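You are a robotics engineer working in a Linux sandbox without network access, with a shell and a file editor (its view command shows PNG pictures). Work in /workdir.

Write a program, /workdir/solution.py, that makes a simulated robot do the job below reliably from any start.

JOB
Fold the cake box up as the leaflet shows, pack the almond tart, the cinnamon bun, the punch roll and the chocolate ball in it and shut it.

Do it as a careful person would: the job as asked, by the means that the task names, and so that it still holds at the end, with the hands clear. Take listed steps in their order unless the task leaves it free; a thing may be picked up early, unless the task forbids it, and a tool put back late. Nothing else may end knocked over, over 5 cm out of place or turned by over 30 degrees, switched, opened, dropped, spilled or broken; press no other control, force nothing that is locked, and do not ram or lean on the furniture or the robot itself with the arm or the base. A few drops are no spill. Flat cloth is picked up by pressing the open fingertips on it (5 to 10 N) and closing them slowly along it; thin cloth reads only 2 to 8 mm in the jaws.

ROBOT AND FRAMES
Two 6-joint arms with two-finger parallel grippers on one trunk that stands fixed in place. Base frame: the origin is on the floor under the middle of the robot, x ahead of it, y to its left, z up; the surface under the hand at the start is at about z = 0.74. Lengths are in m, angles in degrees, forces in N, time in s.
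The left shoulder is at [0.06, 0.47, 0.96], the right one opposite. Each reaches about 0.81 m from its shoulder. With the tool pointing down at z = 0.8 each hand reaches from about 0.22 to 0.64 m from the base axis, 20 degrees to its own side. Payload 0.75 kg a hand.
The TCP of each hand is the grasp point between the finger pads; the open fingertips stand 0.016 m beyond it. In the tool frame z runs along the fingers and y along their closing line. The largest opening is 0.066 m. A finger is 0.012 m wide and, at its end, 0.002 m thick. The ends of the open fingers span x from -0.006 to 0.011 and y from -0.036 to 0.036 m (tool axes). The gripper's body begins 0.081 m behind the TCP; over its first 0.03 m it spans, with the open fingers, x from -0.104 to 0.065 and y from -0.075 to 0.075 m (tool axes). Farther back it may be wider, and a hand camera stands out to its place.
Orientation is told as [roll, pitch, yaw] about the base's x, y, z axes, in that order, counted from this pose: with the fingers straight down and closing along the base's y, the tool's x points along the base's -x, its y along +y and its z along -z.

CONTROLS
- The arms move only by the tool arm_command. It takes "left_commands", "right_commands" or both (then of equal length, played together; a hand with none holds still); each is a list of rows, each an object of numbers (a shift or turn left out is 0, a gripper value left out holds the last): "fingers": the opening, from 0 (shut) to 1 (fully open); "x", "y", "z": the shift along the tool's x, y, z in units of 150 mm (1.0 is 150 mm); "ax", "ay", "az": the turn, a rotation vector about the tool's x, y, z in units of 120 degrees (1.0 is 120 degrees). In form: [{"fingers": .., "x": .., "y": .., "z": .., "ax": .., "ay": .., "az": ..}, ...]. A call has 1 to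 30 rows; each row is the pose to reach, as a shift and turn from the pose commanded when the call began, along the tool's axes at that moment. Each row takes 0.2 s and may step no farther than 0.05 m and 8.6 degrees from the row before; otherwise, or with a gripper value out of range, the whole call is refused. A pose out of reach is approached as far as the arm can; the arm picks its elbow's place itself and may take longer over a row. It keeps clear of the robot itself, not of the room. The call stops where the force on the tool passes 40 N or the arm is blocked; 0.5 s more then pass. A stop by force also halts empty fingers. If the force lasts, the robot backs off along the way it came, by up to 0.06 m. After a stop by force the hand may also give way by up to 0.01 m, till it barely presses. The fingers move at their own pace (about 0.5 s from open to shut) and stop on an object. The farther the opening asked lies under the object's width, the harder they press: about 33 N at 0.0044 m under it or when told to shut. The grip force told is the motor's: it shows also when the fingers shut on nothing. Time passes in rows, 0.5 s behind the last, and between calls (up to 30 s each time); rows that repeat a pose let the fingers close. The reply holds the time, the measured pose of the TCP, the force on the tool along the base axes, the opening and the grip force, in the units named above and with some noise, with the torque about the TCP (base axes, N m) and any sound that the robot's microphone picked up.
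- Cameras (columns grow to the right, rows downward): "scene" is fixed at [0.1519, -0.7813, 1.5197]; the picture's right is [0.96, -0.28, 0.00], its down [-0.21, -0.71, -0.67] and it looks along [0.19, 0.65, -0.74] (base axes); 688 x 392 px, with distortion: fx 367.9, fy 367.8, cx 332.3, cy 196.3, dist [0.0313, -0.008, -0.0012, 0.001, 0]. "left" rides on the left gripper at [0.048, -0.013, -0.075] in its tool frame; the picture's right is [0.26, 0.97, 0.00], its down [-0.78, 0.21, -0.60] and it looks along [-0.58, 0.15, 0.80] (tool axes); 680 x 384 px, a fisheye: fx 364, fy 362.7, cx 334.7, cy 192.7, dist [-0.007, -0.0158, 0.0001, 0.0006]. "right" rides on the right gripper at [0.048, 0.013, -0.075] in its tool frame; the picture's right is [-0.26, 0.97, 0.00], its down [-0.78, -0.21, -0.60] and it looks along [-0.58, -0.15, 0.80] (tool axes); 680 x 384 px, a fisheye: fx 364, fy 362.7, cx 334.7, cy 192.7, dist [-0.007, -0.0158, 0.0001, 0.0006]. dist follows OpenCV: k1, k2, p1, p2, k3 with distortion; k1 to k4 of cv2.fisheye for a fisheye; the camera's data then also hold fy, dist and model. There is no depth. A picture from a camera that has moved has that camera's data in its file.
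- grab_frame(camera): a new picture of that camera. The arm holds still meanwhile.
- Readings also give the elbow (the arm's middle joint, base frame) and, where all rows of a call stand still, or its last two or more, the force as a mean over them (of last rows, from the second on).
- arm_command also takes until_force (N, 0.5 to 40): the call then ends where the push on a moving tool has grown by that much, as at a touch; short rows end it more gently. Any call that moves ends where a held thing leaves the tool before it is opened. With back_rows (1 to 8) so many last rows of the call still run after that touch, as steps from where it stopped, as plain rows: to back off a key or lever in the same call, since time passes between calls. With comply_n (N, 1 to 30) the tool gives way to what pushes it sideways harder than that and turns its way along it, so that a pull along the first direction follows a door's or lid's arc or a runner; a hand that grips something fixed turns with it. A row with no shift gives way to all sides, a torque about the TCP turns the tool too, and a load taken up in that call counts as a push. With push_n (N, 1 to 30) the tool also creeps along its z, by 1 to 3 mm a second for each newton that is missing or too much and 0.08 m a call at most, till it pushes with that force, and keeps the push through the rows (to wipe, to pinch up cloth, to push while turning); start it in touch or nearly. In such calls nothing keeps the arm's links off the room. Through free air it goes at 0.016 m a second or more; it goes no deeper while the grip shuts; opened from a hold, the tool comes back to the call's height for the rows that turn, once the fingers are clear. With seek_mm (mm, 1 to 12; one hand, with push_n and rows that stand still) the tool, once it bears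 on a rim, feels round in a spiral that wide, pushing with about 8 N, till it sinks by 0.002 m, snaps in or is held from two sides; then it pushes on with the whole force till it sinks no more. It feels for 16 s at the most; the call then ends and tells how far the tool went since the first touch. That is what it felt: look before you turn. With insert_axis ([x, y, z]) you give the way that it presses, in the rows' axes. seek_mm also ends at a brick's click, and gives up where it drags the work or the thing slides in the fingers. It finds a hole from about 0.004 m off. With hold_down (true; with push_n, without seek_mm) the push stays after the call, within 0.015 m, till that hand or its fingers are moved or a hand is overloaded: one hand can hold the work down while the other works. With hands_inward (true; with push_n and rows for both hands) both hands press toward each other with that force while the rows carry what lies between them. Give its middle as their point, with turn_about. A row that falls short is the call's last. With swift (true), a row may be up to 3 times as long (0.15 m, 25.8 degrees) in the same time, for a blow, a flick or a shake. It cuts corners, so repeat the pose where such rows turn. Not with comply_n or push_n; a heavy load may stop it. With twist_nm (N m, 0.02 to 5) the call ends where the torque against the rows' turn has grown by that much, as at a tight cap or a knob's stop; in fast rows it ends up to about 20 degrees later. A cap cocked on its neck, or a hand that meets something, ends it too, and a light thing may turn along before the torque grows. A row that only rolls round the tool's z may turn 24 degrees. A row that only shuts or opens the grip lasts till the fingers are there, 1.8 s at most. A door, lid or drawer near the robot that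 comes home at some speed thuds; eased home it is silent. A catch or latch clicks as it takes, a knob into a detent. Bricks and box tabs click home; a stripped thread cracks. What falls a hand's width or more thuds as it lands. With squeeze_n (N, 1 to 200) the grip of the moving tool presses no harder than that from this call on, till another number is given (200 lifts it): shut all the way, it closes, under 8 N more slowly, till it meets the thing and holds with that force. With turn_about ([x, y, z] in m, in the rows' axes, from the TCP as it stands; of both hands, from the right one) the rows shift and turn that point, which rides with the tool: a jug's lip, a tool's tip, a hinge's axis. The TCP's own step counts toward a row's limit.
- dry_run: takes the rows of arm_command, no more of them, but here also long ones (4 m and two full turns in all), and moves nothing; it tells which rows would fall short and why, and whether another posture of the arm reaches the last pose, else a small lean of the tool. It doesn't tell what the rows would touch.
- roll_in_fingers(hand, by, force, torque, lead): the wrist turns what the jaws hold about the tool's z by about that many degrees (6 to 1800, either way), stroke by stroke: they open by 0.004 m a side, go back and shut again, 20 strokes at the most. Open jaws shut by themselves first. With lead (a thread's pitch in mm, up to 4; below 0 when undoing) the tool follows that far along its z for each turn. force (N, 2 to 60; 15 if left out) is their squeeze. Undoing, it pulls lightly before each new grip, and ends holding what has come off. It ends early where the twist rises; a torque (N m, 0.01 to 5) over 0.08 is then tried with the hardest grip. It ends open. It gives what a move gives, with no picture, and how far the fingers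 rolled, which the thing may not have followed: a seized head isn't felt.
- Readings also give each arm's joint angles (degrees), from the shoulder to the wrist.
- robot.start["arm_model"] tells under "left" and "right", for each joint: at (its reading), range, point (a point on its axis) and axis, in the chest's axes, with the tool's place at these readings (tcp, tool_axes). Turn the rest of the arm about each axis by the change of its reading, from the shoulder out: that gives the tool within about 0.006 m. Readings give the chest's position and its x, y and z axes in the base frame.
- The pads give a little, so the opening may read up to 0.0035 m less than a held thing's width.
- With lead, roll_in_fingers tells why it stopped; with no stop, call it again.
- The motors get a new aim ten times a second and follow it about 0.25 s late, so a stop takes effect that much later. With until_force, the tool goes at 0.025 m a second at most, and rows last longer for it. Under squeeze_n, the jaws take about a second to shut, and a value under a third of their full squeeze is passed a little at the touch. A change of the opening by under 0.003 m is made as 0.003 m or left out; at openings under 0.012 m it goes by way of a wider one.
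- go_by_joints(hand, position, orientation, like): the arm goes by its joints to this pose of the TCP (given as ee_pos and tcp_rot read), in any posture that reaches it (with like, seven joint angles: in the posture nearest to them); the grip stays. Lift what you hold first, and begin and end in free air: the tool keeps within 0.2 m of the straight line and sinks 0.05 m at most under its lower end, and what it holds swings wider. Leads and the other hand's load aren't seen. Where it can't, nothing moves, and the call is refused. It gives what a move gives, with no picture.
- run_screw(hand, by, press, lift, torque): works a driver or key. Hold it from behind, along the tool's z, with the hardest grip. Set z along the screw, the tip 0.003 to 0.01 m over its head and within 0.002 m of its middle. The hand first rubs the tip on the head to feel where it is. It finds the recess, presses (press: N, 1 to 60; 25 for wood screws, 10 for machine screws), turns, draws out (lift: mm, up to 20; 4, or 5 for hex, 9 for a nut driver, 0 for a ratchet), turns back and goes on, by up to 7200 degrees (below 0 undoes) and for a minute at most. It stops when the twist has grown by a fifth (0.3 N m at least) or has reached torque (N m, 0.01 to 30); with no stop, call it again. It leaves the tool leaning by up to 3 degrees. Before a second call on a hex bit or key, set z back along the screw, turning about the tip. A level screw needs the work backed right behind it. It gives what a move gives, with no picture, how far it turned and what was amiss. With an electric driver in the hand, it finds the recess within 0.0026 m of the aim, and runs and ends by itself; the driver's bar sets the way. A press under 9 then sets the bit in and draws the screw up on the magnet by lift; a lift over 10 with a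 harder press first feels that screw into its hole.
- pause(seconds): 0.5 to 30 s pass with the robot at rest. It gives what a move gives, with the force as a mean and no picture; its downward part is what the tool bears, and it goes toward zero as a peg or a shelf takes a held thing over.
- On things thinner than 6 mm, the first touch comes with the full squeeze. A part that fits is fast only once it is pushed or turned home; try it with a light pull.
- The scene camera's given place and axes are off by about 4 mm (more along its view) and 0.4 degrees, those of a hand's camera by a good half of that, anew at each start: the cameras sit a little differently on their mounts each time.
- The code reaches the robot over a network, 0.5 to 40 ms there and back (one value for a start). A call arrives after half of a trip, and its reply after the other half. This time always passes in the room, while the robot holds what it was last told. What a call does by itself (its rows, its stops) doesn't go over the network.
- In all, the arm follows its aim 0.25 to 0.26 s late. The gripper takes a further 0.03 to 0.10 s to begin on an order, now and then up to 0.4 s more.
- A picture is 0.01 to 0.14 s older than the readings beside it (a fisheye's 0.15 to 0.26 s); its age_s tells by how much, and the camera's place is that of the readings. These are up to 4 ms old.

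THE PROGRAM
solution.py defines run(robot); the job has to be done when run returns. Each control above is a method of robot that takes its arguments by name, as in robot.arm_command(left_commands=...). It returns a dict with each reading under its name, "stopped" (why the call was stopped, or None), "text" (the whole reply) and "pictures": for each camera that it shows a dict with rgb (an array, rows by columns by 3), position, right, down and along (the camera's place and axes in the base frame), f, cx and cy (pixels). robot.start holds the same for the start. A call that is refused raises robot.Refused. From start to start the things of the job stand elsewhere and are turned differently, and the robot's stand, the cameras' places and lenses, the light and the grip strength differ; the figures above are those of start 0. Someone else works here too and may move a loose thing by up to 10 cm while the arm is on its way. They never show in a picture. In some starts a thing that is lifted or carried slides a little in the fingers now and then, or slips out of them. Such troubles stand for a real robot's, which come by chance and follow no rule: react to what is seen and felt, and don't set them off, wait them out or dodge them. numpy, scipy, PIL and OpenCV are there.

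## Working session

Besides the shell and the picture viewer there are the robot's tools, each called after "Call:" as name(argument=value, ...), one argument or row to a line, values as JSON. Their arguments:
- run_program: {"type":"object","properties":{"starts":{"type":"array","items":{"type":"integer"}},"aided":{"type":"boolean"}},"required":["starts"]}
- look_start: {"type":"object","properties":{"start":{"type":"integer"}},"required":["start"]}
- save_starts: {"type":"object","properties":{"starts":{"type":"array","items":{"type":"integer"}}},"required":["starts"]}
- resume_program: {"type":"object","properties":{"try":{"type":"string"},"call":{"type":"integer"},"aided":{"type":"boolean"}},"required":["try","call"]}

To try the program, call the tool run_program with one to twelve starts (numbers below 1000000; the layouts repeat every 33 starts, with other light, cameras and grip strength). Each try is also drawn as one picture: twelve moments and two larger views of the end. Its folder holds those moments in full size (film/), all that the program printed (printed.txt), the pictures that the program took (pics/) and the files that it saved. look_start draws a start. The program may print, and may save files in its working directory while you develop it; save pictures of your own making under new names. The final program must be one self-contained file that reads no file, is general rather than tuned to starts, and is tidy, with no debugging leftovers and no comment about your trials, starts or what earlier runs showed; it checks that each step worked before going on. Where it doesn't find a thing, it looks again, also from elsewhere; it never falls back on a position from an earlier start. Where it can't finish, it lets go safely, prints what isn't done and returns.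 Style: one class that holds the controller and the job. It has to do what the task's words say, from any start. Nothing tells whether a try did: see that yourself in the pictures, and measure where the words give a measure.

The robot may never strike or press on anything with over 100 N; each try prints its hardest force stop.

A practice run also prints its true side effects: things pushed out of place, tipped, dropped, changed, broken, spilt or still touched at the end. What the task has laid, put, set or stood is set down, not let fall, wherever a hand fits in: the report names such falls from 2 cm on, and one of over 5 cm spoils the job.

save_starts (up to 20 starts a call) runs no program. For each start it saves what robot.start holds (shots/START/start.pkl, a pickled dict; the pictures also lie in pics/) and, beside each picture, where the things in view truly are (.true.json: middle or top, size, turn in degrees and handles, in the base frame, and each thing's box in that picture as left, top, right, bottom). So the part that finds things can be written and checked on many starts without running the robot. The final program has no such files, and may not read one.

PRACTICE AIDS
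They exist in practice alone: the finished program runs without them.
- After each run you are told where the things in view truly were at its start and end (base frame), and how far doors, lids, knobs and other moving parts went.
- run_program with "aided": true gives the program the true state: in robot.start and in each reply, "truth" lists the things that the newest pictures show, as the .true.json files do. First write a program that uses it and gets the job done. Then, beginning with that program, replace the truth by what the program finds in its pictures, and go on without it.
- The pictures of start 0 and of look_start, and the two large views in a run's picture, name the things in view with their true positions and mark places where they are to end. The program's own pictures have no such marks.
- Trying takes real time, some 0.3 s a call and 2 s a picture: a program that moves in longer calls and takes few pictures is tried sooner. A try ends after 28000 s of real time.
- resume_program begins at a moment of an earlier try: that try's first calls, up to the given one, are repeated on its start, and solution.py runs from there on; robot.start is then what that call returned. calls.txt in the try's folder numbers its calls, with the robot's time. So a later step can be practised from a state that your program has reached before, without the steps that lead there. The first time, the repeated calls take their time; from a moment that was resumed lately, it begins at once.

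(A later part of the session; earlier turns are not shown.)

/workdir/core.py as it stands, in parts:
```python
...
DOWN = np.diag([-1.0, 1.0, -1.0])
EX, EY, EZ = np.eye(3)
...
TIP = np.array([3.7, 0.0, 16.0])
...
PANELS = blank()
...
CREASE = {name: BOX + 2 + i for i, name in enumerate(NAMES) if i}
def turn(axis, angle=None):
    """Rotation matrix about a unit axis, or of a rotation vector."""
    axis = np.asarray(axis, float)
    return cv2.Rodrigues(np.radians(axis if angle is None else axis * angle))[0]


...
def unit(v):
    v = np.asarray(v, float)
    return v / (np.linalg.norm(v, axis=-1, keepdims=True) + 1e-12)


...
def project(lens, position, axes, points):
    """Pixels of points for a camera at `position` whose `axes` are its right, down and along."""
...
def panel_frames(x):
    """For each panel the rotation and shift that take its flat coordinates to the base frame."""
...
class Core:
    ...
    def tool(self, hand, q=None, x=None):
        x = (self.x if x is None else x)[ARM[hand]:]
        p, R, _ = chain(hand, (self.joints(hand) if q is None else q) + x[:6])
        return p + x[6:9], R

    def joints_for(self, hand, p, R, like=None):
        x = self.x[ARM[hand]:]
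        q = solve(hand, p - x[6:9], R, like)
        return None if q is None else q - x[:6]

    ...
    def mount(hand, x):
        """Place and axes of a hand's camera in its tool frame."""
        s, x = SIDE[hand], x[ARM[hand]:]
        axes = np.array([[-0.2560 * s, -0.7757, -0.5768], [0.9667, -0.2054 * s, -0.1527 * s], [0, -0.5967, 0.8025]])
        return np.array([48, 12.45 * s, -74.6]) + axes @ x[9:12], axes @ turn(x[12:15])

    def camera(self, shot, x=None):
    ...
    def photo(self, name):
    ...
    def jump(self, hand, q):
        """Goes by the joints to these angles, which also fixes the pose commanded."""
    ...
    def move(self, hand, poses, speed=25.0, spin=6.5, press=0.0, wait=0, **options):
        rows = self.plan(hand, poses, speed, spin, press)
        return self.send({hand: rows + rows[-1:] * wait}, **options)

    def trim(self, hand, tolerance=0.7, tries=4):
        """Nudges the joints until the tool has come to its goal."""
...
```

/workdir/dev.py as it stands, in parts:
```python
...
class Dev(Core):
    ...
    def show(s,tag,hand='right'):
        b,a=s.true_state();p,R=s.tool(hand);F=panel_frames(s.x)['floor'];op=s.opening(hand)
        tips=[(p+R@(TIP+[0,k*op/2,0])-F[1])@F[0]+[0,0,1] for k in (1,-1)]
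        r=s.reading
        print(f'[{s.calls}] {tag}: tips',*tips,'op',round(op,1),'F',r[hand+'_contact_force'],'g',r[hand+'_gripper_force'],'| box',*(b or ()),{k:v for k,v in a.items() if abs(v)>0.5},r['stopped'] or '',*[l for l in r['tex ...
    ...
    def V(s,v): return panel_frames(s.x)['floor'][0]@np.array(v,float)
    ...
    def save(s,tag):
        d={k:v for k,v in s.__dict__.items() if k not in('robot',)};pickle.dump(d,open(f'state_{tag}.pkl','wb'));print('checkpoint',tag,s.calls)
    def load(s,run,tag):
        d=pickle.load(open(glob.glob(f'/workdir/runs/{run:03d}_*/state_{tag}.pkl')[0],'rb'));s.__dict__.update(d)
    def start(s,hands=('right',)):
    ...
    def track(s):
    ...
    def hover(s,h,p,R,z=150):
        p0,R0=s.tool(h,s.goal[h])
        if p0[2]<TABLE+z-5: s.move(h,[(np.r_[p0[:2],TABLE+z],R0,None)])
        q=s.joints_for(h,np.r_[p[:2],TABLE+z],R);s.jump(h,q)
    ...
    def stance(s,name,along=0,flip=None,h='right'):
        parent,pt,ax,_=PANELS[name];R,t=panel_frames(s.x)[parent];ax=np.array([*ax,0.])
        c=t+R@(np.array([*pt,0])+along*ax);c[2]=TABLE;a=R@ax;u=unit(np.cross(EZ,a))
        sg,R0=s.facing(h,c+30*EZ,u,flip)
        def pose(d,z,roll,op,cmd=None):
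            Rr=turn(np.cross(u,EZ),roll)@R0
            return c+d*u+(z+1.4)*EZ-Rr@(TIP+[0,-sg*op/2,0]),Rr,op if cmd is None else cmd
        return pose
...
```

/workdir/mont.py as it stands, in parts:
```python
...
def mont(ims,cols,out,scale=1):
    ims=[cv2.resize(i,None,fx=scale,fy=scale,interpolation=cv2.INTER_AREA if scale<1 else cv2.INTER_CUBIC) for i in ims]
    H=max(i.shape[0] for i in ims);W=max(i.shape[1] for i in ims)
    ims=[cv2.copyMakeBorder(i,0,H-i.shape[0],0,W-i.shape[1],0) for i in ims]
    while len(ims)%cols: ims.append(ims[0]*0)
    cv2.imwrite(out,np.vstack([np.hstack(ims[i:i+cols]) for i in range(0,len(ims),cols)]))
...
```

```bash
cd /workdir && cat dev.py && cat solution.py && cat mont.py
```

```text
from core import *
import pickle,os,glob
from mont import mont
np.set_printoptions(precision=1,suppress=True,linewidth=220)
TN={'front':'front wall','top':'wall top','inner':'inner wall','back':'back wall','lid':'lid','flap':'lid flap','side+':'right side','side-':'left side','ear+':'right front ear','ear-':'left front ear','heel+':'right back ear','heel-':'left back ear','wing+':'right lid wing','wing-':'left lid wing'}
class Dev(Core):
    def T(s): return {t['name']:t for t in s.reply.get('truth',[])} if hasattr(s,'reply') else {t['name']:t for t in s.reading.get('truth',[])}
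    def true_state(s):
        T=s.T();ang={k:T['cake box '+v]['now'] for k,v in TN.items() if 'cake box '+v in T}
        b=T.get('cake box')
        return (None if b is None else (np.array(b['centre'])*1000,b['yaw'],b['tilt'])),ang
    def show(s,tag,hand='right'):
        b,a=s.true_state();p,R=s.tool(hand);F=panel_frames(s.x)['floor'];op=s.opening(hand)
        tips=[(p+R@(TIP+[0,k*op/2,0])-F[1])@F[0]+[0,0,1] for k in (1,-1)]
        r=s.reading
        print(f'[{s.calls}] {tag}: tips',*tips,'op',round(op,1),'F',r[hand+'_contact_force'],'g',r[hand+'_gripper_force'],'| box',*(b or ()),{k:v for k,v in a.items() if abs(v)>0.5},r['stopped'] or '',*[l for l in r['text'].split('\n') if 'sound' in l or 'hear' in l])
    def sync(s,angles=True):
        b,a=s.true_state()
        for k,v in a.items(): s.expect(k,v,1)
    def draw(s,shot,tag):
        im=(255*(shot['rgb'][...,::-1]/255.)**0.8).astype(np.uint8);im=cv2.resize(im,None,fx=2,fy=2,interpolation=cv2.INTER_CUBIC)
        here,n,off,found=s.debug
        for u,v,o,f in zip(here,n,off,found):
            cv2.circle(im,tuple(np.int32(u*2+.5)),2,(0,200,0) if f and abs(o)<1.5 else (0,0,255) if f else (255,0,0),-1)
        cv2.imwrite(f'fit_{s.calls:04d}_{tag}.png',im)
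    def B(s,p):
        R,t=panel_frames(s.x)['floor'];return t-EZ+R@np.array(p,float)
    def V(s,v): return panel_frames(s.x)['floor'][0]@np.array(v,float)
    def axes(s,z,y):
        z=unit(s.V(z));y=s.V(y);y=unit(y-z*(y@z));return np.c_[np.cross(y,z),y,z]
    def save(s,tag):
        d={k:v for k,v in s.__dict__.items() if k not in('robot',)};pickle.dump(d,open(f'state_{tag}.pkl','wb'));print('checkpoint',tag,s.calls)
    def load(s,run,tag):
        d=pickle.load(open(glob.glob(f'/workdir/runs/{run:03d}_*/state_{tag}.pkl')[0],'rb'));s.__dict__.update(d)
    def start(s,hands=('right',)):
        b,_=s.true_state();s.x[BOX:BOX+3]=[b[0][0],b[0][1],b[1]];s.P[BOX:BOX+3,BOX:BOX+3]=np.diag([.3,.3,.2])**2
        for h in HANDS: s.jump(h,solve(h,np.array([300,-400*SIDE[h],1000.]),DOWN))
        sh=s.photo('scene');print('scene',s.fit_box(sh));s.draw(sh,'scene')
        for h in hands:
            for k,(Y,z,yaw,tilt) in enumerate([(40,200,0,(0,10)),(-30,130,-50,(15,0)),(-80,110,50,(-15,-10)),(60,150,100,(0,-20)),(-100,120,-95,(0,0)),(0,120,0,(10,25))] if h=='right' else [(-100,180,0,(-15,0)),(-120,130,50,(-25,0)),(-90,110,-50,(-30,-10)),(-130,150,-90,(-10,0))]):
                R=turn([tilt[0],tilt[1],0])@turn(EZ,yaw)@DOWN;q=s.joints_for(h,s.B([10,Y,z]),R)
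                if q is None or q[1]>66 or abs(q[5])>170: print('skip',k);continue
                s.jump(h,q);sh=s.photo(h)
                if k<2: a=s.fit_fingers(sh)
                print(h,k,round(a,2),round(s.fit_box(sh),2),s.x[ARM[h]:ARM[h]+15]);s.draw(sh,h)
            if len(hands)>1: s.jump(h,solve(h,np.array([300,-400*SIDE[h],1000.]),DOWN))
    def refit(s,h='right',shift=5,yaw=2,tag=None):
        sh=s.photo(h);s.sync();s.loosen(shift,yaw);a=s.fit_box(sh)
        if tag: s.draw(sh,tag)
        return a
    def track(s):
        T=s.T();s.sync()
        F=panel_frames(np.zeros(SIZE)+np.r_[np.zeros(BOX+3),s.x[BOX+3:]]);a=[];b=[]
        PV={'side+':(83.5,0),'side-':(-83.5,0),'front':(0,-87.1),'back':(0,87.1),'lid':(0,139.3),'top':(0,-139.2),'flap':(0,307)}
        for k,v in PV.items():
            t=T.get('cake box '+TN[k])
            if t: R,o=F[k];a.append((R@[*v,0]+o)[:2]);b.append(1000*np.array(t['pivot'][:2]))
        if 'cake box' in T: a.append([0,0]);b.append(1000*np.array(T['cake box']['centre'][:2]))
        a=np.array(a)@[1,1j];b=np.array(b)@[1,1j]
        r=((b-b.mean())*np.conj(a-a.mean())).sum();r/=abs(r);o=b.mean()-r*a.mean()
        s.x[BOX:BOX+3]=[o.real,o.imag,np.degrees(np.angle(r))%360]
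    def hover(s,h,p,R,z=150):
        p0,R0=s.tool(h,s.goal[h])
        if p0[2]<TABLE+z-5: s.move(h,[(np.r_[p0[:2],TABLE+z],R0,None)])
        q=s.joints_for(h,np.r_[p[:2],TABLE+z],R);s.jump(h,q)
    def facing(s,h,p,u,flip=None):
        c=[]
        for sg in (1,-1):
            R=np.c_[np.cross(sg*u,-EZ),sg*u,-EZ];q=s.joints_for(h,p,R);c.append((abs(q[5]) if flip is None else -sg*flip,sg,R))
        return min(c,key=lambda t:t[0])[1:]
    def stance(s,name,along=0,flip=None,h='right'):
        parent,pt,ax,_=PANELS[name];R,t=panel_frames(s.x)[parent];ax=np.array([*ax,0.])
        c=t+R@(np.array([*pt,0])+along*ax);c[2]=TABLE;a=R@ax;u=unit(np.cross(EZ,a))
        sg,R0=s.facing(h,c+30*EZ,u,flip)
        def pose(d,z,roll,op,cmd=None):
            Rr=turn(np.cross(u,EZ),roll)@R0
            return c+d*u+(z+1.4)*EZ-Rr@(TIP+[0,-sg*op/2,0]),Rr,op if cmd is None else cmd
        return pose
    def grip(s,h): return s.reading[h+'_gripper_force']
    def raise_flap(s,name,w,along=0,flip=None,over=50,h='right',F=18,d=-9,shut=5,leave=True):
        s.track();pose=s.stance(name,along,flip);wide=w+3-d;r0=-np.degrees(1.85/wide)
        s.hover(h,*pose(d,0,r0,wide)[:2])
        s.move(h,[pose(d,20,r0,wide),pose(d,6,r0,wide)],squeeze_n=200);s.trim(h)
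        s.move(h,[pose(d,2,r0,wide)],speed=3,press=F,wait=1);s.show('down')
        op=wide-3
        for k in range(5):
            while op>shut:
                op=max(shut,op-3.5)
                s.move(h,[pose(d,2,r0 if op>w-5 else 0,op+1,op)],press=F,wait=1)
                if s.grip(h)>3.5: break
            s.show(f'squeeze {op:.0f}')
            if op<=shut: break
            held=s.opening(h);roll=45 if k else 24
            s.move(h,[pose(d,2,roll,held-1,op)],spin=5,press=F);s.show(f'roll {roll}')
            op=min(66,held+4)
            s.move(h,[pose(d,2,roll,op),pose(d,2,roll,op),pose(d,2,r0,op)],press=F);s.show('back')
            op-=2
        s.move(h,[pose(d,2,over,shut)],press=F*0.6,wait=1);s.show('over')
        s.move(h,[pose(d,2,10,shut)],press=F*0.6)
        s.move(h,[pose(d,4,0,shut),pose(d,5,0,40)],speed=6);s.show('opened')
        s.move(h,[pose(d,70,0,40)]);s.show('off')
    def flatten(s,name,w,along=0,flip=None,h='right',F=10,end=5):
        s.track();pose=s.stance(name,along,flip);d=-w-4
        a=s.x[CREASE[name]];start=max(d,w*np.cos(np.radians(a))+5-66)
        s.hover(h,*pose(start,0,0,66)[:2])
        s.move(h,[pose(start,w+10,0,66),pose(start,w-15,0,66),pose(d,8,0,66)]);s.show('near')
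        s.move(h,[pose(d,2,0,66)],speed=3,press=F);s.show('down')
        for x,z in [(10,12),(2,22),(-8,22),(-16,17),(-21,10),(-23,end)]:
            s.move(h,[pose(d,2,np.degrees(np.arctan2(z,x-d)),np.hypot(z,x-d))],speed=5,spin=4,press=F,wait=1);s.show(f'push {x} {z}')
        for x,z in [(-16,17),(-8,22),(2,22),(10,12)]:
            s.move(h,[pose(d,2,np.degrees(np.arctan2(z,x-d)),np.hypot(z,x-d))],speed=8,press=F)
        s.show('back')
        s.move(h,[pose(d,70,0,66)]);s.show('off')
import sys;sys.path.insert(0,'/workdir')
from dev import *
def run(robot):
    s=Dev(robot);s.load(20,'a');h='right'
    s.flatten('side+',52.1,F=20);s.photo('scene');s.save('b')
import cv2,glob,sys,numpy as np,os
def mont(ims,cols,out,scale=1):
    ims=[cv2.resize(i,None,fx=scale,fy=scale,interpolation=cv2.INTER_AREA if scale<1 else cv2.INTER_CUBIC) for i in ims]
    H=max(i.shape[0] for i in ims);W=max(i.shape[1] for i in ims)
    ims=[cv2.copyMakeBorder(i,0,H-i.shape[0],0,W-i.shape[1],0) for i in ims]
    while len(ims)%cols: ims.append(ims[0]*0)
    cv2.imwrite(out,np.vstack([np.hstack(ims[i:i+cols]) for i in range(0,len(ims),cols)]))
if __name__=='__main__':
    run=glob.glob(f'runs/{int(sys.argv[1]):03d}_*')[0]; pat=sys.argv[2] if len(sys.argv)>2 else ''
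    f=[x for x in sorted(glob.glob(f'{run}/pics/*{pat}*.png')) if '/000_' not in x]
    if len(sys.argv)>5: f=eval('f['+sys.argv[5]+']')
    ims=[]
    for x in f:
        i=cv2.imread(x); i=(255*(i/255.)**0.75).astype(np.uint8); cv2.putText(i,os.path.basename(x)[:-4],(5,20),0,0.7,(0,255,0),2); ims.append(i)
    mont(ims,int(sys.argv[3]) if len(sys.argv)>3 else 3,'v/a.png',float(sys.argv[4]) if len(sys.argv)>4 else 1)
```

```bash
cd /workdir && ls start0 start0/pics runs/022_start12 runs/022_start12/* | head -60; ls v; cat shots/12/*.true.json 2>/dev/null | head -c 3000; ls shots/12
```

```text
runs/022_start12/calls.txt
runs/022_start12/film.png
runs/022_start12/printed.txt
runs/022_start12/solution.py
runs/022_start12/state_b.pkl

runs/022_start12:
calls.txt
film
film.png
pics
printed.txt
solution.py
state_b.pkl

runs/022_start12/film:
00_31s.png
01_36s.png
02_46s.png
03_53s.png
04_59s.png
05_70s.png
06_75s.png
07_85s.png
08_90s.png
09_96s.png
10_103s.png
11_103s.png

runs/022_start12/pics:
089_scene.json
089_scene.png
108_scene.json
108_scene.png

start0:
pics

start0/pics:
000_left.json
000_left.png
000_right.json
000_right.png
000_scene.json
000_scene.png
a.png
b.png
c.png
pics
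start.pkl
```

View /workdir/start0/pics/000_scene.png

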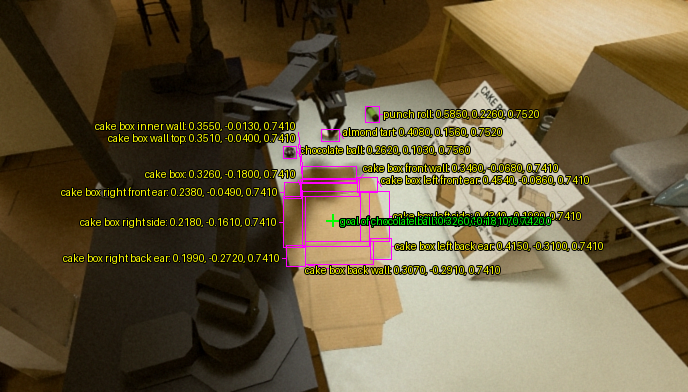

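```bash
cd /workdir && ls -la v start0/pics/ pics | head -60; cat runs/022_start12/printed.txt | tail -20; ls shots/12/pics; cat shots/12/pics/*scene.true.json | head -c 2500
```

```text
pics:
total 8
drwxr-xr-x 2 agent agent 4096 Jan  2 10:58 .
drwxr-xr-x 8 agent agent 4096 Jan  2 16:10 ..

start0/pics/:
total 1116
drwxr-xr-x 2 agent agent   4096 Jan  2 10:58 .
drwxr-xr-x 3 agent agent   4096 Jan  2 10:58 ..
-rw-r--r-- 1 agent agent    274 Jan  1  1970 000_left.json
-rw-r--r-- 1 agent agent 351306 Jan  1  1970 000_left.png
-rw-r--r-- 1 agent agent    274 Jan  1  1970 000_right.json
-rw-r--r-- 1 agent agent 360435 Jan  1  1970 000_right.png
-rw-r--r-- 1 agent agent    275 Jan  1  1970 000_scene.json
-rw-r--r-- 1 agent agent 406979 Jan  1  1970 000_scene.png

v:
total 7716
drwxr-xr-x 2 agent agent    4096 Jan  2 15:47 .
drwxr-xr-x 8 agent agent    4096 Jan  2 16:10 ..
-rw-r--r-- 1 agent agent 1193641 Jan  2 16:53 a.png
-rw-r--r-- 1 agent agent 3335554 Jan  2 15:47 b.png
-rw-r--r-- 1 agent agent 3356278 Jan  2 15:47 c.png
[75] near: tips [94.2 -2.  11.1] [28.2 -1.9 11. ] op 66.0 F [-4.7, -4.1, 3.8] g 0.1 | box [ 443. -206.  741.] 165.0 0 {'side+': 68.6} 
[76] down: tips [93.  -1.1  3.4] [27.2 -1.6  3.3] op 65.8 F [-2.3, 0.4, 12.7] g 0.1 | box [ 444. -206.  741.] 165.0 0 {'side+': 68.5} 
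[77] push 10 12: tips [92.4 -0.6 14.2] [27.5 -1.2  3.3] op 65.8 F [-4.7, -2.0, 12.5] g 0.1 | box [ 444. -206.  741.] 165.0 0 {'side+': 78.1} 
[78] push 2 22: tips [85.6 -0.4 24.8] [28.3 -1.1  3.4] op 61.1 F [-7.0, -2.8, 13.1] g 0.0 | box [ 444. -206.  741.] 165.0 0 {'side+': 91.1} 
[79] push -8 22: tips [78.  -0.8 24.4] [30.8 -1.1  3.3] op 51.7 F [-10.2, -5.1, 15.7] g 0.1 | box [ 444. -206.  741.] 165.0 0 {'side+': 100.8} 
[80] push -16 17: tips [72.  -0.7 20.2] [32.7 -1.   3.4] op 42.7 F [1.8, 2.7, 12.4] g 0.0 | box [ 446. -207.  741.] 165.0 0 {'side+': 105.9} 
[81] push -21 10: tips [68.9 -0.6 13.6] [34.  -0.8  3.2] op 36.4 F [-0.2, 1.3, 14.5] g 0.2 | box [ 447. -207.  741.] 165.0 0 {'side+': 118.2} 
[82] push -23 5: tips [67.4 -0.8  8.9] [33.9 -0.9  3.3] op 34.0 F [0.9, 3.0, 12.3] g 2.0 | box [ 447. -207.  741.] 165.0 0 {'side+': 137.9, 'ear+': -0.9, 'heel+': -0.9} 
[86] back: tips [90.6 -2.4 14.6] [26.1 -2.9  3.5] op 65.5 F [7.3, 5.0, 7.8] g 0.0 | box [ 454. -207.  741.] 164.0 0 {'side+': 72.7, 'ear+': -1.2, 'heel+': -1.2} 
[87] off: tips [93.5  0.1 71.1] [28.   0.1 71. ] op 65.5 F [5.6, 3.9, -2.8] g 0.0 | box [ 451. -210.  741.] 165.0 0 {'side+': 72.6, 'ear+': -1.2, 'heel+': -1.2} 
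checkpoint b 88
000_left.json
000_left.png
000_left.true.json
000_right.json
000_right.png
000_right.true.json
000_scene.json
000_scene.png
000_scene.true.json
{"time_s": 0.0, "things": [{"name": "cake box", "centre": [0.43, -0.204, 0.741], "size": [0.167, 0.174, 0.002], "yaw": 166.0, "tilt": 0, "foot_top_z": [0.74, 0.742], "box": [299, 165, 389, 229]}, {"name": "almond tart", "centre": [0.461, 0.078, 0.752], "size": [0.059, 0.044, 0.024], "yaw": -9.0, "tilt": 0, "foot_top_z": [0.74, 0.764], "box": [299, 108, 322, 124]}, {"name": "cake box inside", "top": [0.43, -0.205, 0.742], "size": [0.141, 0.141], "yaw": 166.0}, {"name": "cinnamon bun", "centre": [0.375, 0.073, 0.753], "size": [0.054, 0.053, 0.026], "yaw": 63.0, "tilt": 0, "foot_top_z": [0.74, 0.765], "box": [267, 116, 289, 134]}, {"name": "punch roll", "centre": [0.327, 0.167, 0.752], "size": [0.068, 0.025, 0.025], "yaw": -82.0, "tilt": 0, "foot_top_z": [0.74, 0.765], "box": [241, 98, 259, 120]}, {"name": "chocolate ball", "centre": [0.531, 0.148, 0.756], "size": [0.039, 0.038, 0.032], "yaw": -118.0, "tilt": 0, "foot_top_z": [0.74, 0.772], "box": [319, 92, 333, 103]}, {"name": "cake box right side", "centre": [0.324, -0.177, 0.741], "moves": "turns", "axis": [0.24, 0.97, 0.0], "pivot": [0.349, -0.184, 0.741], "now": -0.0, "shut_open": [90.0, 0.0], "box": [276, 172, 306, 231]}, {"name": "cake box front wall", "centre": [0.457, -0.094, 0.741], "moves": "turns", "axis": [0.97, -0.24, 0.0], "pivot": [0.451, -0.119, 0.741], "now": -0.0, "shut_open": [90.0, 0.0], "box": [296, 150, 371, 171]}, {"name": "cake box right front ear", "centre": [0.351, -0.067, 0.741], "handles": [[0.361, -0.046, 0.741]], "moves": "turns", "axis": [0.97, -0.24, 0.0], "pivot": [0.344, -0.095, 0.741], "now": -0.0, "shut_open": [90.0, 0.0], "box":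 [275, 155, 298, 174]}, {"name": "cake box back wall", "centre": [0.403, -0.314, 0.741], "moves": "turns", "axis": [-0.97, 0.24, 0.0], "pivot": [0.409, -0.288, 0.741], "now": -0.0, "shut_open": [90.0, 0.0], "box": [306, 220, 395, 250]}, {"name": "cake box right back ear", "centre": [0.297, -0.287, 0.741], "handles": [[0.296, -0.308, 0.741]], "moves": "turns", "axis": [-0.97, 0.24, 0.0], "pivot": [0.303, -0.26, 0.741], "now": 0.0, "shut_open": [90.0, 0.0], "box": [281, 228, 308, 253]}, {"name": "cake box wall top", "centre": [0.464, -0.066, 0.741], "moves": "turns", "axis": [0.97, -0.24, 0.0], "pivot": [0.463, -0.069, 0.741], "now": -0.0, "shut_open": [90.0, 0.0], "box": [298, 149, 367, 156]}, {"name": "cake box left side", "centre": [0.536, -0.23, 0.741], "moves": "turns", "axis": [-0.24, -0.97, 0.0], "pivot": [0.511, -0.224, 0.741], "now": -0.0, "
```

View /workdir/runs/022_start12/film.png

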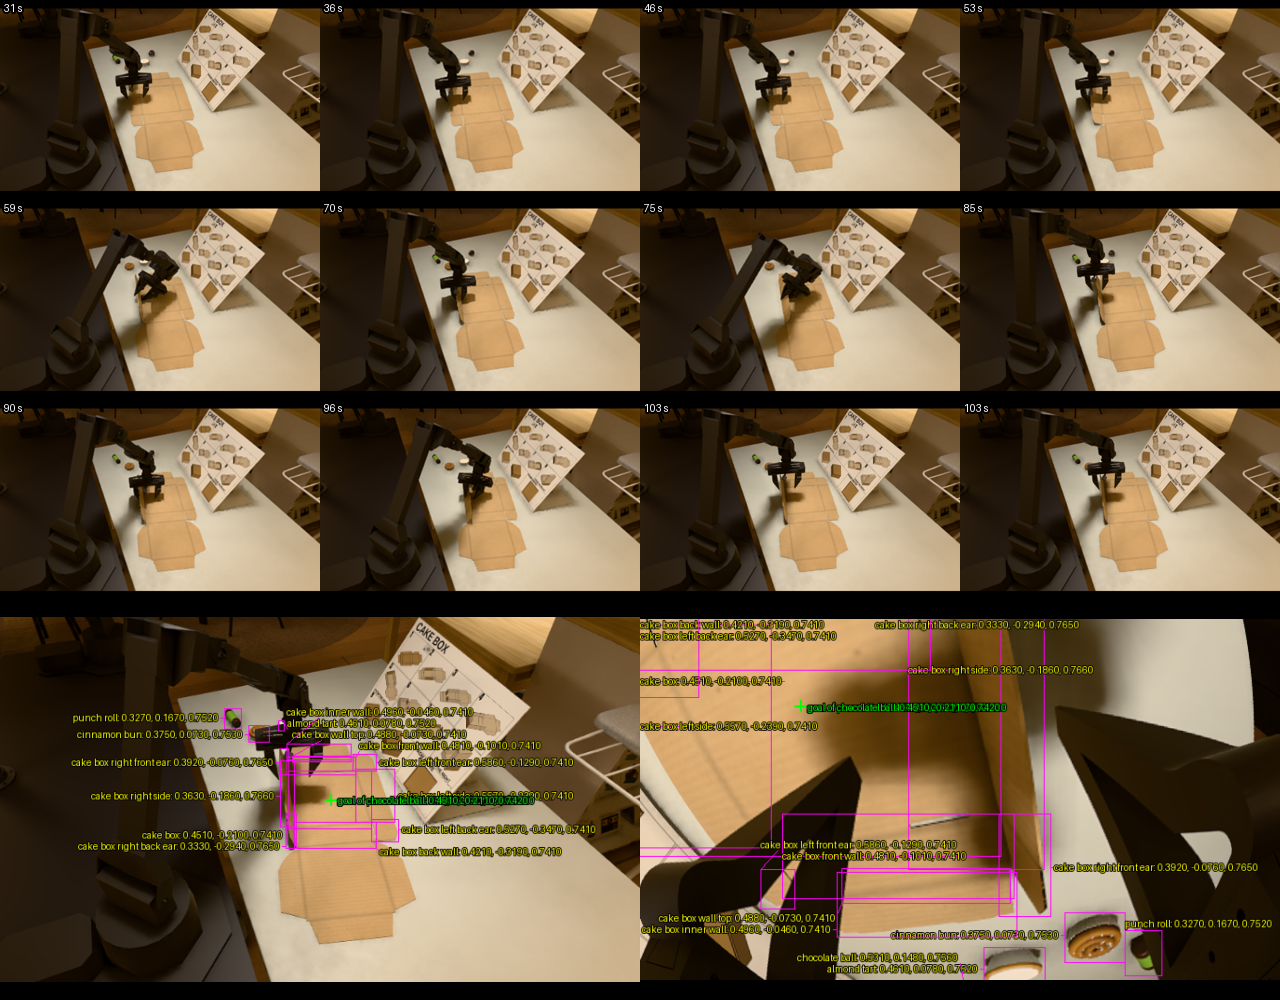

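```bash
cd /workdir && cat > solution.py <<'EOF'
import sys;sys.path.insert(0,'/workdir')
from dev import *
def run(robot):
    s=Dev(robot);s.start(('right','left'));s.save('cal')
    pr=np.array([330,-90,880.])
    # left camera looks horizontally at the right hand
    c=pr+[0,0,90]
    look=unit(np.array([0.35,-1,0]));eye=c-330*look
    pl,ax=s.mount('left',s.x)
    W=np.c_[np.cross(-EZ,look),-EZ,look]
    R=W@ax.T;q=s.joints_for('left',eye-R@pl,R);print(q)
    s.jump('left',q)
    ims=[]
    for yaw,op in [(0,66),(0,0),(90,0),(180,0)]:
        Rr=turn(EZ,yaw+np.degrees(np.arctan2(look[1],look[0])))@DOWN
        s.jump('right',s.joints_for('right',pr,Rr));s.move('right',[(pr,Rr,op)],wait=3)
        sh=s.photo('left');p,Rt=s.tool('right');e,A=s.camera(sh)
        u=Rt[:,1] if yaw!=90 else Rt[:,0]
        a,b=np.meshgrid(np.arange(-150,150,.5),np.arange(-260,30,.5))
        uv=project(sh,e,A,p+a[...,None]*u+(b[...,None]+16)*Rt[:,2]).astype(np.float32)
        im=cv2.remap((255*(sh['rgb'][...,::-1]/255.)**0.5).astype(np.uint8),uv[...,0],uv[...,1],cv2.INTER_CUBIC)
        for k in range(-150,150,25): im[::4,2*(k+150)]=(0,0,255) if k==0 else (0,255,0)
        for k in range(-250,30,25): im[2*(k+260),::4]=(0,0,255) if k==0 else (0,255,0)
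        ims.append(im)
    mont(ims,2,'body.png')
EOF
```

```text
(no output)
```

Call:
run_program(
  starts=[12],
  aided=true,
)

```text
start 12: the program crashed; ended at 32 s after 27 calls; force stops 0; side effects: none; picture: runs/023_start12/film.png
truly, at the start (base frame, m): cake box middle [0.43, -0.204, 0.741], turned 166.0 degrees; almond tart middle [0.461, 0.078, 0.752], turned -9.0 degrees; cake box inside top [0.43, -0.205, 0.742], turned 166.0 degrees; cinnamon bun middle [0.375, 0.073, 0.753], turned 63.0 degrees; punch roll middle [0.327, 0.167, 0.752], turned -82.0 degrees; chocolate ball middle [0.531, 0.148, 0.756], turned -118.0 degrees; cake box right side middle [0.324, -0.177, 0.741], turned to -0.0 degrees (shut 90.0, open 0.0); cake box front wall middle [0.457, -0.094, 0.741], turned to -0.0 degrees (shut 90.0, open 0.0); cake box right front ear middle [0.351, -0.067, 0.741], turned to -0.0 degrees (shut 90.0, open 0.0); cake box back wall middle [0.403, -0.314, 0.741], turned to -0.0 degrees (shut 90.0, open 0.0); cake box right back ear middle [0.297, -0.287, 0.741], turned to 0.0 degrees (shut 90.0, open 0.0); cake box wall top middle [0.464, -0.066, 0.741], turned to -0.0 degrees (shut 90.0, open 0.0); cake box left side middle [0.536, -0.23, 0.741], turned to -0.0 degrees (shut 90.0, open 0.0); cake box inner wall middle [0.471, -0.039, 0.741], turned to -0.0 degrees (shut 90.0, open 0.0); cake box left front ear middle [0.563, -0.119, 0.741], turned to -0.0 degrees (shut 90.0, open 0.0); cake box left back ear middle [0.509, -0.339, 0.741], turned to 0.0 degrees (shut 90.0, open 0.0)
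truly, at the end (base frame, m): cake box middle [0.43, -0.204, 0.741], turned 166.0 degrees; almond tart middle [0.461, 0.078, 0.752], turned -9.0 degrees; cake box inside top [0.43, -0.205, 0.742], turned 166.0 degrees; cinnamon bun middle [0.375, 0.073, 0.753], turned 63.0 degrees; punch roll middle [0.327, 0.167, 0.752], turned -82.0 degrees; chocolate ball middle [0.531, 0.148, 0.756], turned -118.0 degrees; cake box right lid wing middle [0.278, -0.399, 0.741], turned to 0.0 degrees (shut 90.0, open 0.0); cake box lid middle [0.377, -0.42, 0.741], turned to 0.0 degrees (shut 90.0, open 0.0); cake box right back ear middle [0.297, -0.287, 0.741], turned to 0.0 degrees (shut 90.0, open 0.0); cake box lid flap middle [0.351, -0.522, 0.741], turned to 0.0 degrees (shut 90.0, open 0.0); cake box back wall middle [0.403, -0.314, 0.741], turned to -0.0 degrees (shut 90.0, open 0.0); cake box left lid wing middle [0.473, -0.448, 0.741], turned to 0.0 degrees (shut 90.0, open 0.0); cake box left back ear middle [0.509, -0.339, 0.741], turned to 0.0 degrees (shut 90.0, open 0.0); cake box right side middle [0.324, -0.177, 0.741], turned to -0.0 degrees (shut 90.0, open 0.0); cake box left side middle [0.536, -0.23, 0.741], turned to -0.0 degrees (shut 90.0, open 0.0); cake box right front ear middle [0.351, -0.067, 0.741], turned to -0.0 degrees (shut 90.0, open 0.0)
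truly, parts that move: cake box right side turns from 90 (shut) to 0 (open) degrees: -0 at the start, -0 to -0 on the way, -0 at the end; cake box front wall turns from 90 (shut) to 0 (open) degrees: -0 at the start, -0 to -0 on the way, -0 at the end; cake box right front ear turns from 90 (shut) to 0 (open) degrees: -0 at the start, -0 to -0 on the way, -0 at the end; cake box back wall turns from 90 (shut) to 0 (open) degrees: -0 at the start, -0 to -0 on the way, -0 at the end; cake box right back ear turns from 90 (shut) to 0 (open) degrees: 0 at the start, 0 to 0 on the way, 0 at the end; cake box wall top turns from 90 (shut) to 0 (open) degrees: -0 at the start, -0 to -0 on the way, -0 at the end; cake box left side turns from 90 (shut) to 0 (open) degrees: -0 at the start, -0 to -0 on the way, -0 at the end; cake box inner wall turns from 90 (shut) to 0 (open) degrees: -0 at the start, -0 to -0 on the way, -0 at the end
scene 1.0
right 0 1.0 1.0 [ 0.6  0.1 -0.2 -3.9  1.6  2.6  3.2  5.7  1.   0.  -0.7 -3.3  0.1 -0.   0.1]
right 1 1.0 1.0 [ 0.7  0.3  0.1 -3.7  1.5  2.7  4.8  4.4  3.3 -0.  -0.9 -3.4 -0.1 -0.   0.1]
right 2 1.0 1.0 [ 1.   0.5 -0.1 -3.7  1.4  3.   4.9  2.3  3.8 -0.1 -1.  -3.4 -0.2  0.   0.1]
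right 3 1.0 0.98 [ 1.   0.2  0.3 -3.6  1.3  3.   6.   3.3  3.5 -0.1 -1.1 -3.4 -0.3  0.   0.1]
right 4 1.0 1.0 [ 0.9  0.2  0.3 -3.5  1.4  2.8  5.8  2.9  3.2  0.  -1.2 -3.4 -0.3 -0.   0.1]
right 5 1.0 1.0 [ 0.9  0.3  0.1 -3.5  1.4  2.8  5.4  2.9  2.9  0.1 -1.2 -3.4 -0.3 -0.   0.1]
skip 0
skip 1
left 2 1.0 1.0 [ 0.4  0.2  0.  -1.4 -0.8 -0.8 -0.7 -1.8 -0.6 -0.  -0.   0.4 -0.   0.   0. ]
skip 3
checkpoint cal 26
[ 52.   38.8 142.6 162.7 129.  -14.7]
Traceback (most recent call last):
  File "solution.py", line 12, in run
    s.jump('left',q)
    ~~~~~~^^^^^^^^^^
  File "/workdir/core.py", line 427, in jump
    self.call('go_by_joints', hand=hand, position=position.tolist(), orientation=orientation.tolist(),
    ~~~~~~~~~^^^^^^^^^^^^^^^^^^^^^^^^^^^^^^^^^^^^^^^^^^^^^^^^^^^^^^^^^^^^^^^^^^^^^^^^^^^^^^^^^^^^^^^^^
  File "/workdir/core.py", line 256, in call
    reply = getattr(self.robot, control)(**arguments)
Refused: it found no way there; nothing moved
```

```bash
cd /workdir && cat > solution.py <<'EOF'
import sys;sys.path.insert(0,'/workdir')
from dev import *
def run(robot):
    s=Dev(robot);s.load(23,'cal')
    pr=np.array([400,-130,880.])
    c=pr+[0,0,70]
    best=None
    pl,ax=s.mount('left',s.x)
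    for az in (-0.2,0,0.2,0.4):
      for spin in range(0,360,15):
        look=unit(np.array([az,-1,0]));eye=c-330*look
        W=np.c_[np.cross(-EZ,look),-EZ,look]@turn(EZ,spin)
        R=W@ax.T;q=s.joints_for('left',eye-R@pl,R)
        if q is None: continue
        m=min(175-abs(q[3]),120-q[4],175-abs(q[5]),170-q[2],66-q[1])
        if best is None or m>best[0]: best=(m,q,look)
    _,q,look=best;print(best)
    s.jump('left',q)
    ims=[]
    for yaw,op in [(0,66),(0,0),(90,0),(180,0)]:
        Rr=turn(EZ,yaw+np.degrees(np.arctan2(look[1],look[0])))@DOWN
        s.jump('right',s.joints_for('right',pr,Rr));s.move('right',[(pr,Rr,op)],wait=3)
        sh=s.photo('left');p,Rt=s.tool('right');e,A=s.camera(sh)
        u=Rt[:,1] if yaw!=90 else Rt[:,0]
        a,b=np.meshgrid(np.arange(-150,150,.5),np.arange(-260,30,.5))
        uv=project(sh,e,A,p+a[...,None]*u+(b[...,None]+16)*Rt[:,2]).astype(np.float32)
        im=cv2.remap((255*(sh['rgb'][...,::-1]/255.)**0.5).astype(np.uint8),uv[...,0],uv[...,1],cv2.INTER_CUBIC)
        for k in range(-150,150,25): im[::4,2*(k+150)]=(0,0,255) if k==0 else (0,255,0)
        for k in range(-250,30,25): im[2*(k+260),::4]=(0,0,255) if k==0 else (0,255,0)
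        ims.append(im)
    mont(ims,2,'body.png')
EOF
```

```text
(no output)
```

Call:
resume_program(
  try="023_start12",
  call=26,
  aided=true,
)

```text
start 12: the program ran to its end; ended at 51 s after 17 calls; force stops 0; side effects: none; picture: runs/024_start12/film.png
truly, at the start (base frame, m): cake box middle [0.43, -0.204, 0.741], turned 166.0 degrees; almond tart middle [0.461, 0.078, 0.752], turned -9.0 degrees; cake box inside top [0.43, -0.205, 0.742], turned 166.0 degrees; cinnamon bun middle [0.375, 0.073, 0.753], turned 63.0 degrees; punch roll middle [0.327, 0.167, 0.752], turned -82.0 degrees; chocolate ball middle [0.531, 0.148, 0.756], turned -118.0 degrees; cake box right side middle [0.324, -0.177, 0.741], turned to -0.0 degrees (shut 90.0, open 0.0); cake box front wall middle [0.457, -0.094, 0.741], turned to -0.0 degrees (shut 90.0, open 0.0); cake box right front ear middle [0.351, -0.067, 0.741], turned to -0.0 degrees (shut 90.0, open 0.0); cake box back wall middle [0.403, -0.314, 0.741], turned to -0.0 degrees (shut 90.0, open 0.0); cake box right back ear middle [0.297, -0.287, 0.741], turned to 0.0 degrees (shut 90.0, open 0.0); cake box wall top middle [0.464, -0.066, 0.741], turned to -0.0 degrees (shut 90.0, open 0.0); cake box left side middle [0.536, -0.23, 0.741], turned to -0.0 degrees (shut 90.0, open 0.0); cake box inner wall middle [0.471, -0.039, 0.741], turned to -0.0 degrees (shut 90.0, open 0.0); cake box left front ear middle [0.563, -0.119, 0.741], turned to -0.0 degrees (shut 90.0, open 0.0); cake box left back ear middle [0.509, -0.339, 0.741], turned to 0.0 degrees (shut 90.0, open 0.0)
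truly, at the end (base frame, m): cake box middle [0.43, -0.204, 0.741], turned 166.0 degrees; almond tart middle [0.461, 0.078, 0.752], turned -9.0 degrees; cake box inside top [0.43, -0.205, 0.742], turned 166.0 degrees; cinnamon bun middle [0.375, 0.073, 0.753], turned 63.0 degrees; punch roll middle [0.327, 0.167, 0.752], turned -82.0 degrees; chocolate ball middle [0.531, 0.148, 0.756], turned -118.0 degrees; cake box front wall middle [0.457, -0.094, 0.741], turned to -0.0 degrees (shut 90.0, open 0.0); cake box right front ear middle [0.351, -0.067, 0.741], turned to -0.0 degrees (shut 90.0, open 0.0); cake box right side middle [0.324, -0.177, 0.741], turned to -0.0 degrees (shut 90.0, open 0.0); cake box wall top middle [0.464, -0.066, 0.741], turned to -0.0 degrees (shut 90.0, open 0.0); cake box inner wall middle [0.471, -0.039, 0.741], turned to -0.0 degrees (shut 90.0, open 0.0); cake box left front ear middle [0.563, -0.119, 0.741], turned to -0.0 degrees (shut 90.0, open 0.0); cake box left side middle [0.536, -0.23, 0.741], turned to -0.0 degrees (shut 90.0, open 0.0); cake box back wall middle [0.403, -0.314, 0.741], turned to -0.0 degrees (shut 90.0, open 0.0); cake box right back ear middle [0.297, -0.287, 0.741], turned to 0.0 degrees (shut 90.0, open 0.0); cake box left back ear middle [0.509, -0.339, 0.741], turned to 0.0 degrees (shut 90.0, open 0.0)
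truly, parts that move: cake box right side turns from 90 (shut) to 0 (open) degrees: -0 at the start, -0 to -0 on the way, -0 at the end; cake box front wall turns from 90 (shut) to 0 (open) degrees: -0 at the start, -0 to -0 on the way, -0 at the end; cake box right front ear turns from 90 (shut) to 0 (open) degrees: -0 at the start, -0 to -0 on the way, -0 at the end; cake box back wall turns from 90 (shut) to 0 (open) degrees: -0 at the start, -0 to -0 on the way, -0 at the end; cake box right back ear turns from 90 (shut) to 0 (open) degrees: 0 at the start, 0 to 0 on the way, 0 at the end; cake box wall top turns from 90 (shut) to 0 (open) degrees: -0 at the start, -0 to -0 on the way, -0 at the end; cake box left side turns from 90 (shut) to 0 (open) degrees: -0 at the start, -0 to -0 on the way, -0 at the end; cake box inner wall turns from 90 (shut) to 0 (open) degrees: -0 at the start, -0 to -0 on the way, -0 at the end
(np.float64(53.28328616324153), array([  34. ,   10.6,  116.7,   76.9,   44.7, -105.5]), array([ 0.2, -1. ,  0. ]))
```

View /workdir/runs/024_start12/body.png

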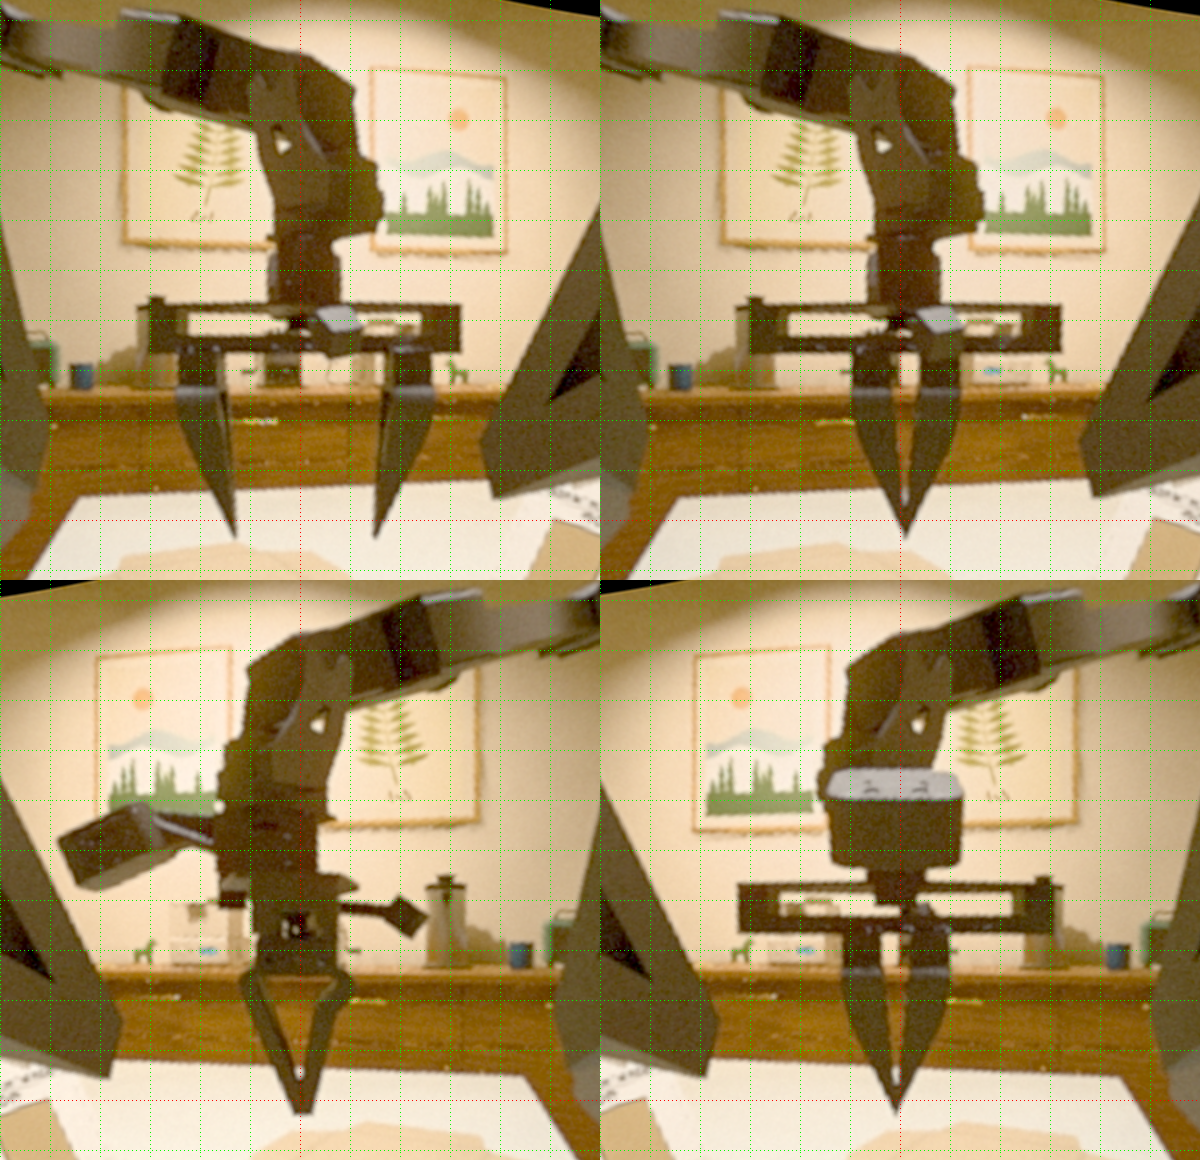

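```bash
cd /workdir && cat >> dev.py <<'EOF'
    def crease(s,name,w,along=0,flip=None,h='right',F=18,d=-45,r=30,goal=165):
        s.track();pose=s.stance(name,along,flip)
        s.hover(h,*pose(d,0,0,66)[:2])
        s.move(h,[pose(d,w+10,0,66),pose(d,7,0,66)]);s.trim(h);s.show('near')
        s.move(h,[pose(d,2,0,66)],speed=3,press=F,wait=1);s.show('down')
        t=np.tan(np.radians(180-goal));c,sn=np.cos(np.radians(r)),np.sin(np.radians(r))
        op=(1-t*d)/(sn+t*c)
        for roll,o in [(r,66),(r,55),(r,45),(r,35),(r,25),(r,op)]:
            s.move(h,[pose(d,2,roll,o)],speed=5,spin=5,press=F,wait=1);s.show(f'push {roll} {o:.0f}')
        s.move(h,[pose(d,2,r,40),pose(d,2,r,60),pose(d,2,5,60)],speed=6,press=F);s.show('back')
        s.move(h,[pose(d,5,0,60),pose(d,70,0,60)]);s.show('off')
    def ear(s,name,goal=150,at=35,z=35,h='right'):
        s.track();parent,pt,ax,_=PANELS[name];R,t=panel_frames(s.x)[parent];sx=np.sign(pt[0]);sy=np.sign(pt[1])
        c=t+R@np.array([sx*(83.5+z),pt[1],0]);a=R@np.array([*ax,0.]);a=EZ*np.sign(a[2]);u=s.V([0,sy,0]);a0=s.x[CREASE[name]]
        best=None
        for sg in (1,-1):
            R0=np.c_[sg*u,np.cross(-EZ,sg*u),-EZ]
            def pose(ang,up,op,R0=R0):
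                T=turn(a,ang);return c+T@u*at+up*EZ-T@R0@TIP,T@R0,op
            qs=[s.joints_for(h,*pose(g,0,0)[:2]) for g in np.linspace(0,goal,8)]
            m=abs(np.unwrap([q[5] for q in qs],period=360)).max()
            if best is None or m<best[0]: best=(m,pose)
        pose=best[1];print('wrist',best[0])
        s.hover(h,*pose(a0,0,0)[:2])
        s.move(h,[pose(a0,35,25),pose(a0,0,25)]);s.trim(h);s.show('near')
        s.move(h,[pose(a0,0,0)],wait=2,squeeze_n=200);s.show('shut')
        for g in np.linspace(a0,goal,4)[1:]:
            s.move(h,[pose(k,0,0) for k in np.linspace(g-(goal-a0)/3,g,9)[1:]],spin=7,wait=1);s.show(f'turn {g:.0f}')
        s.move(h,[pose(k,0,0) for k in np.linspace(goal,85,11)[1:]],spin=7)
        s.move(h,[pose(85,0,20)],wait=2);s.move(h,[pose(85,40,20)]);s.show('off')
EOF
cat > solution.py <<'EOF'
import sys;sys.path.insert(0,'/workdir')
from dev import *
def run(robot):
    s=Dev(robot);s.load(20,'d');h='right'
    s.photo('scene')
    s.crease('side+',52.1);s.photo('scene')
    s.crease('side-',52.1);s.photo('scene');s.save('a')
    s.ear('ear+');s.photo('scene');s.save('b')
EOF
```

```text
(no output)
```

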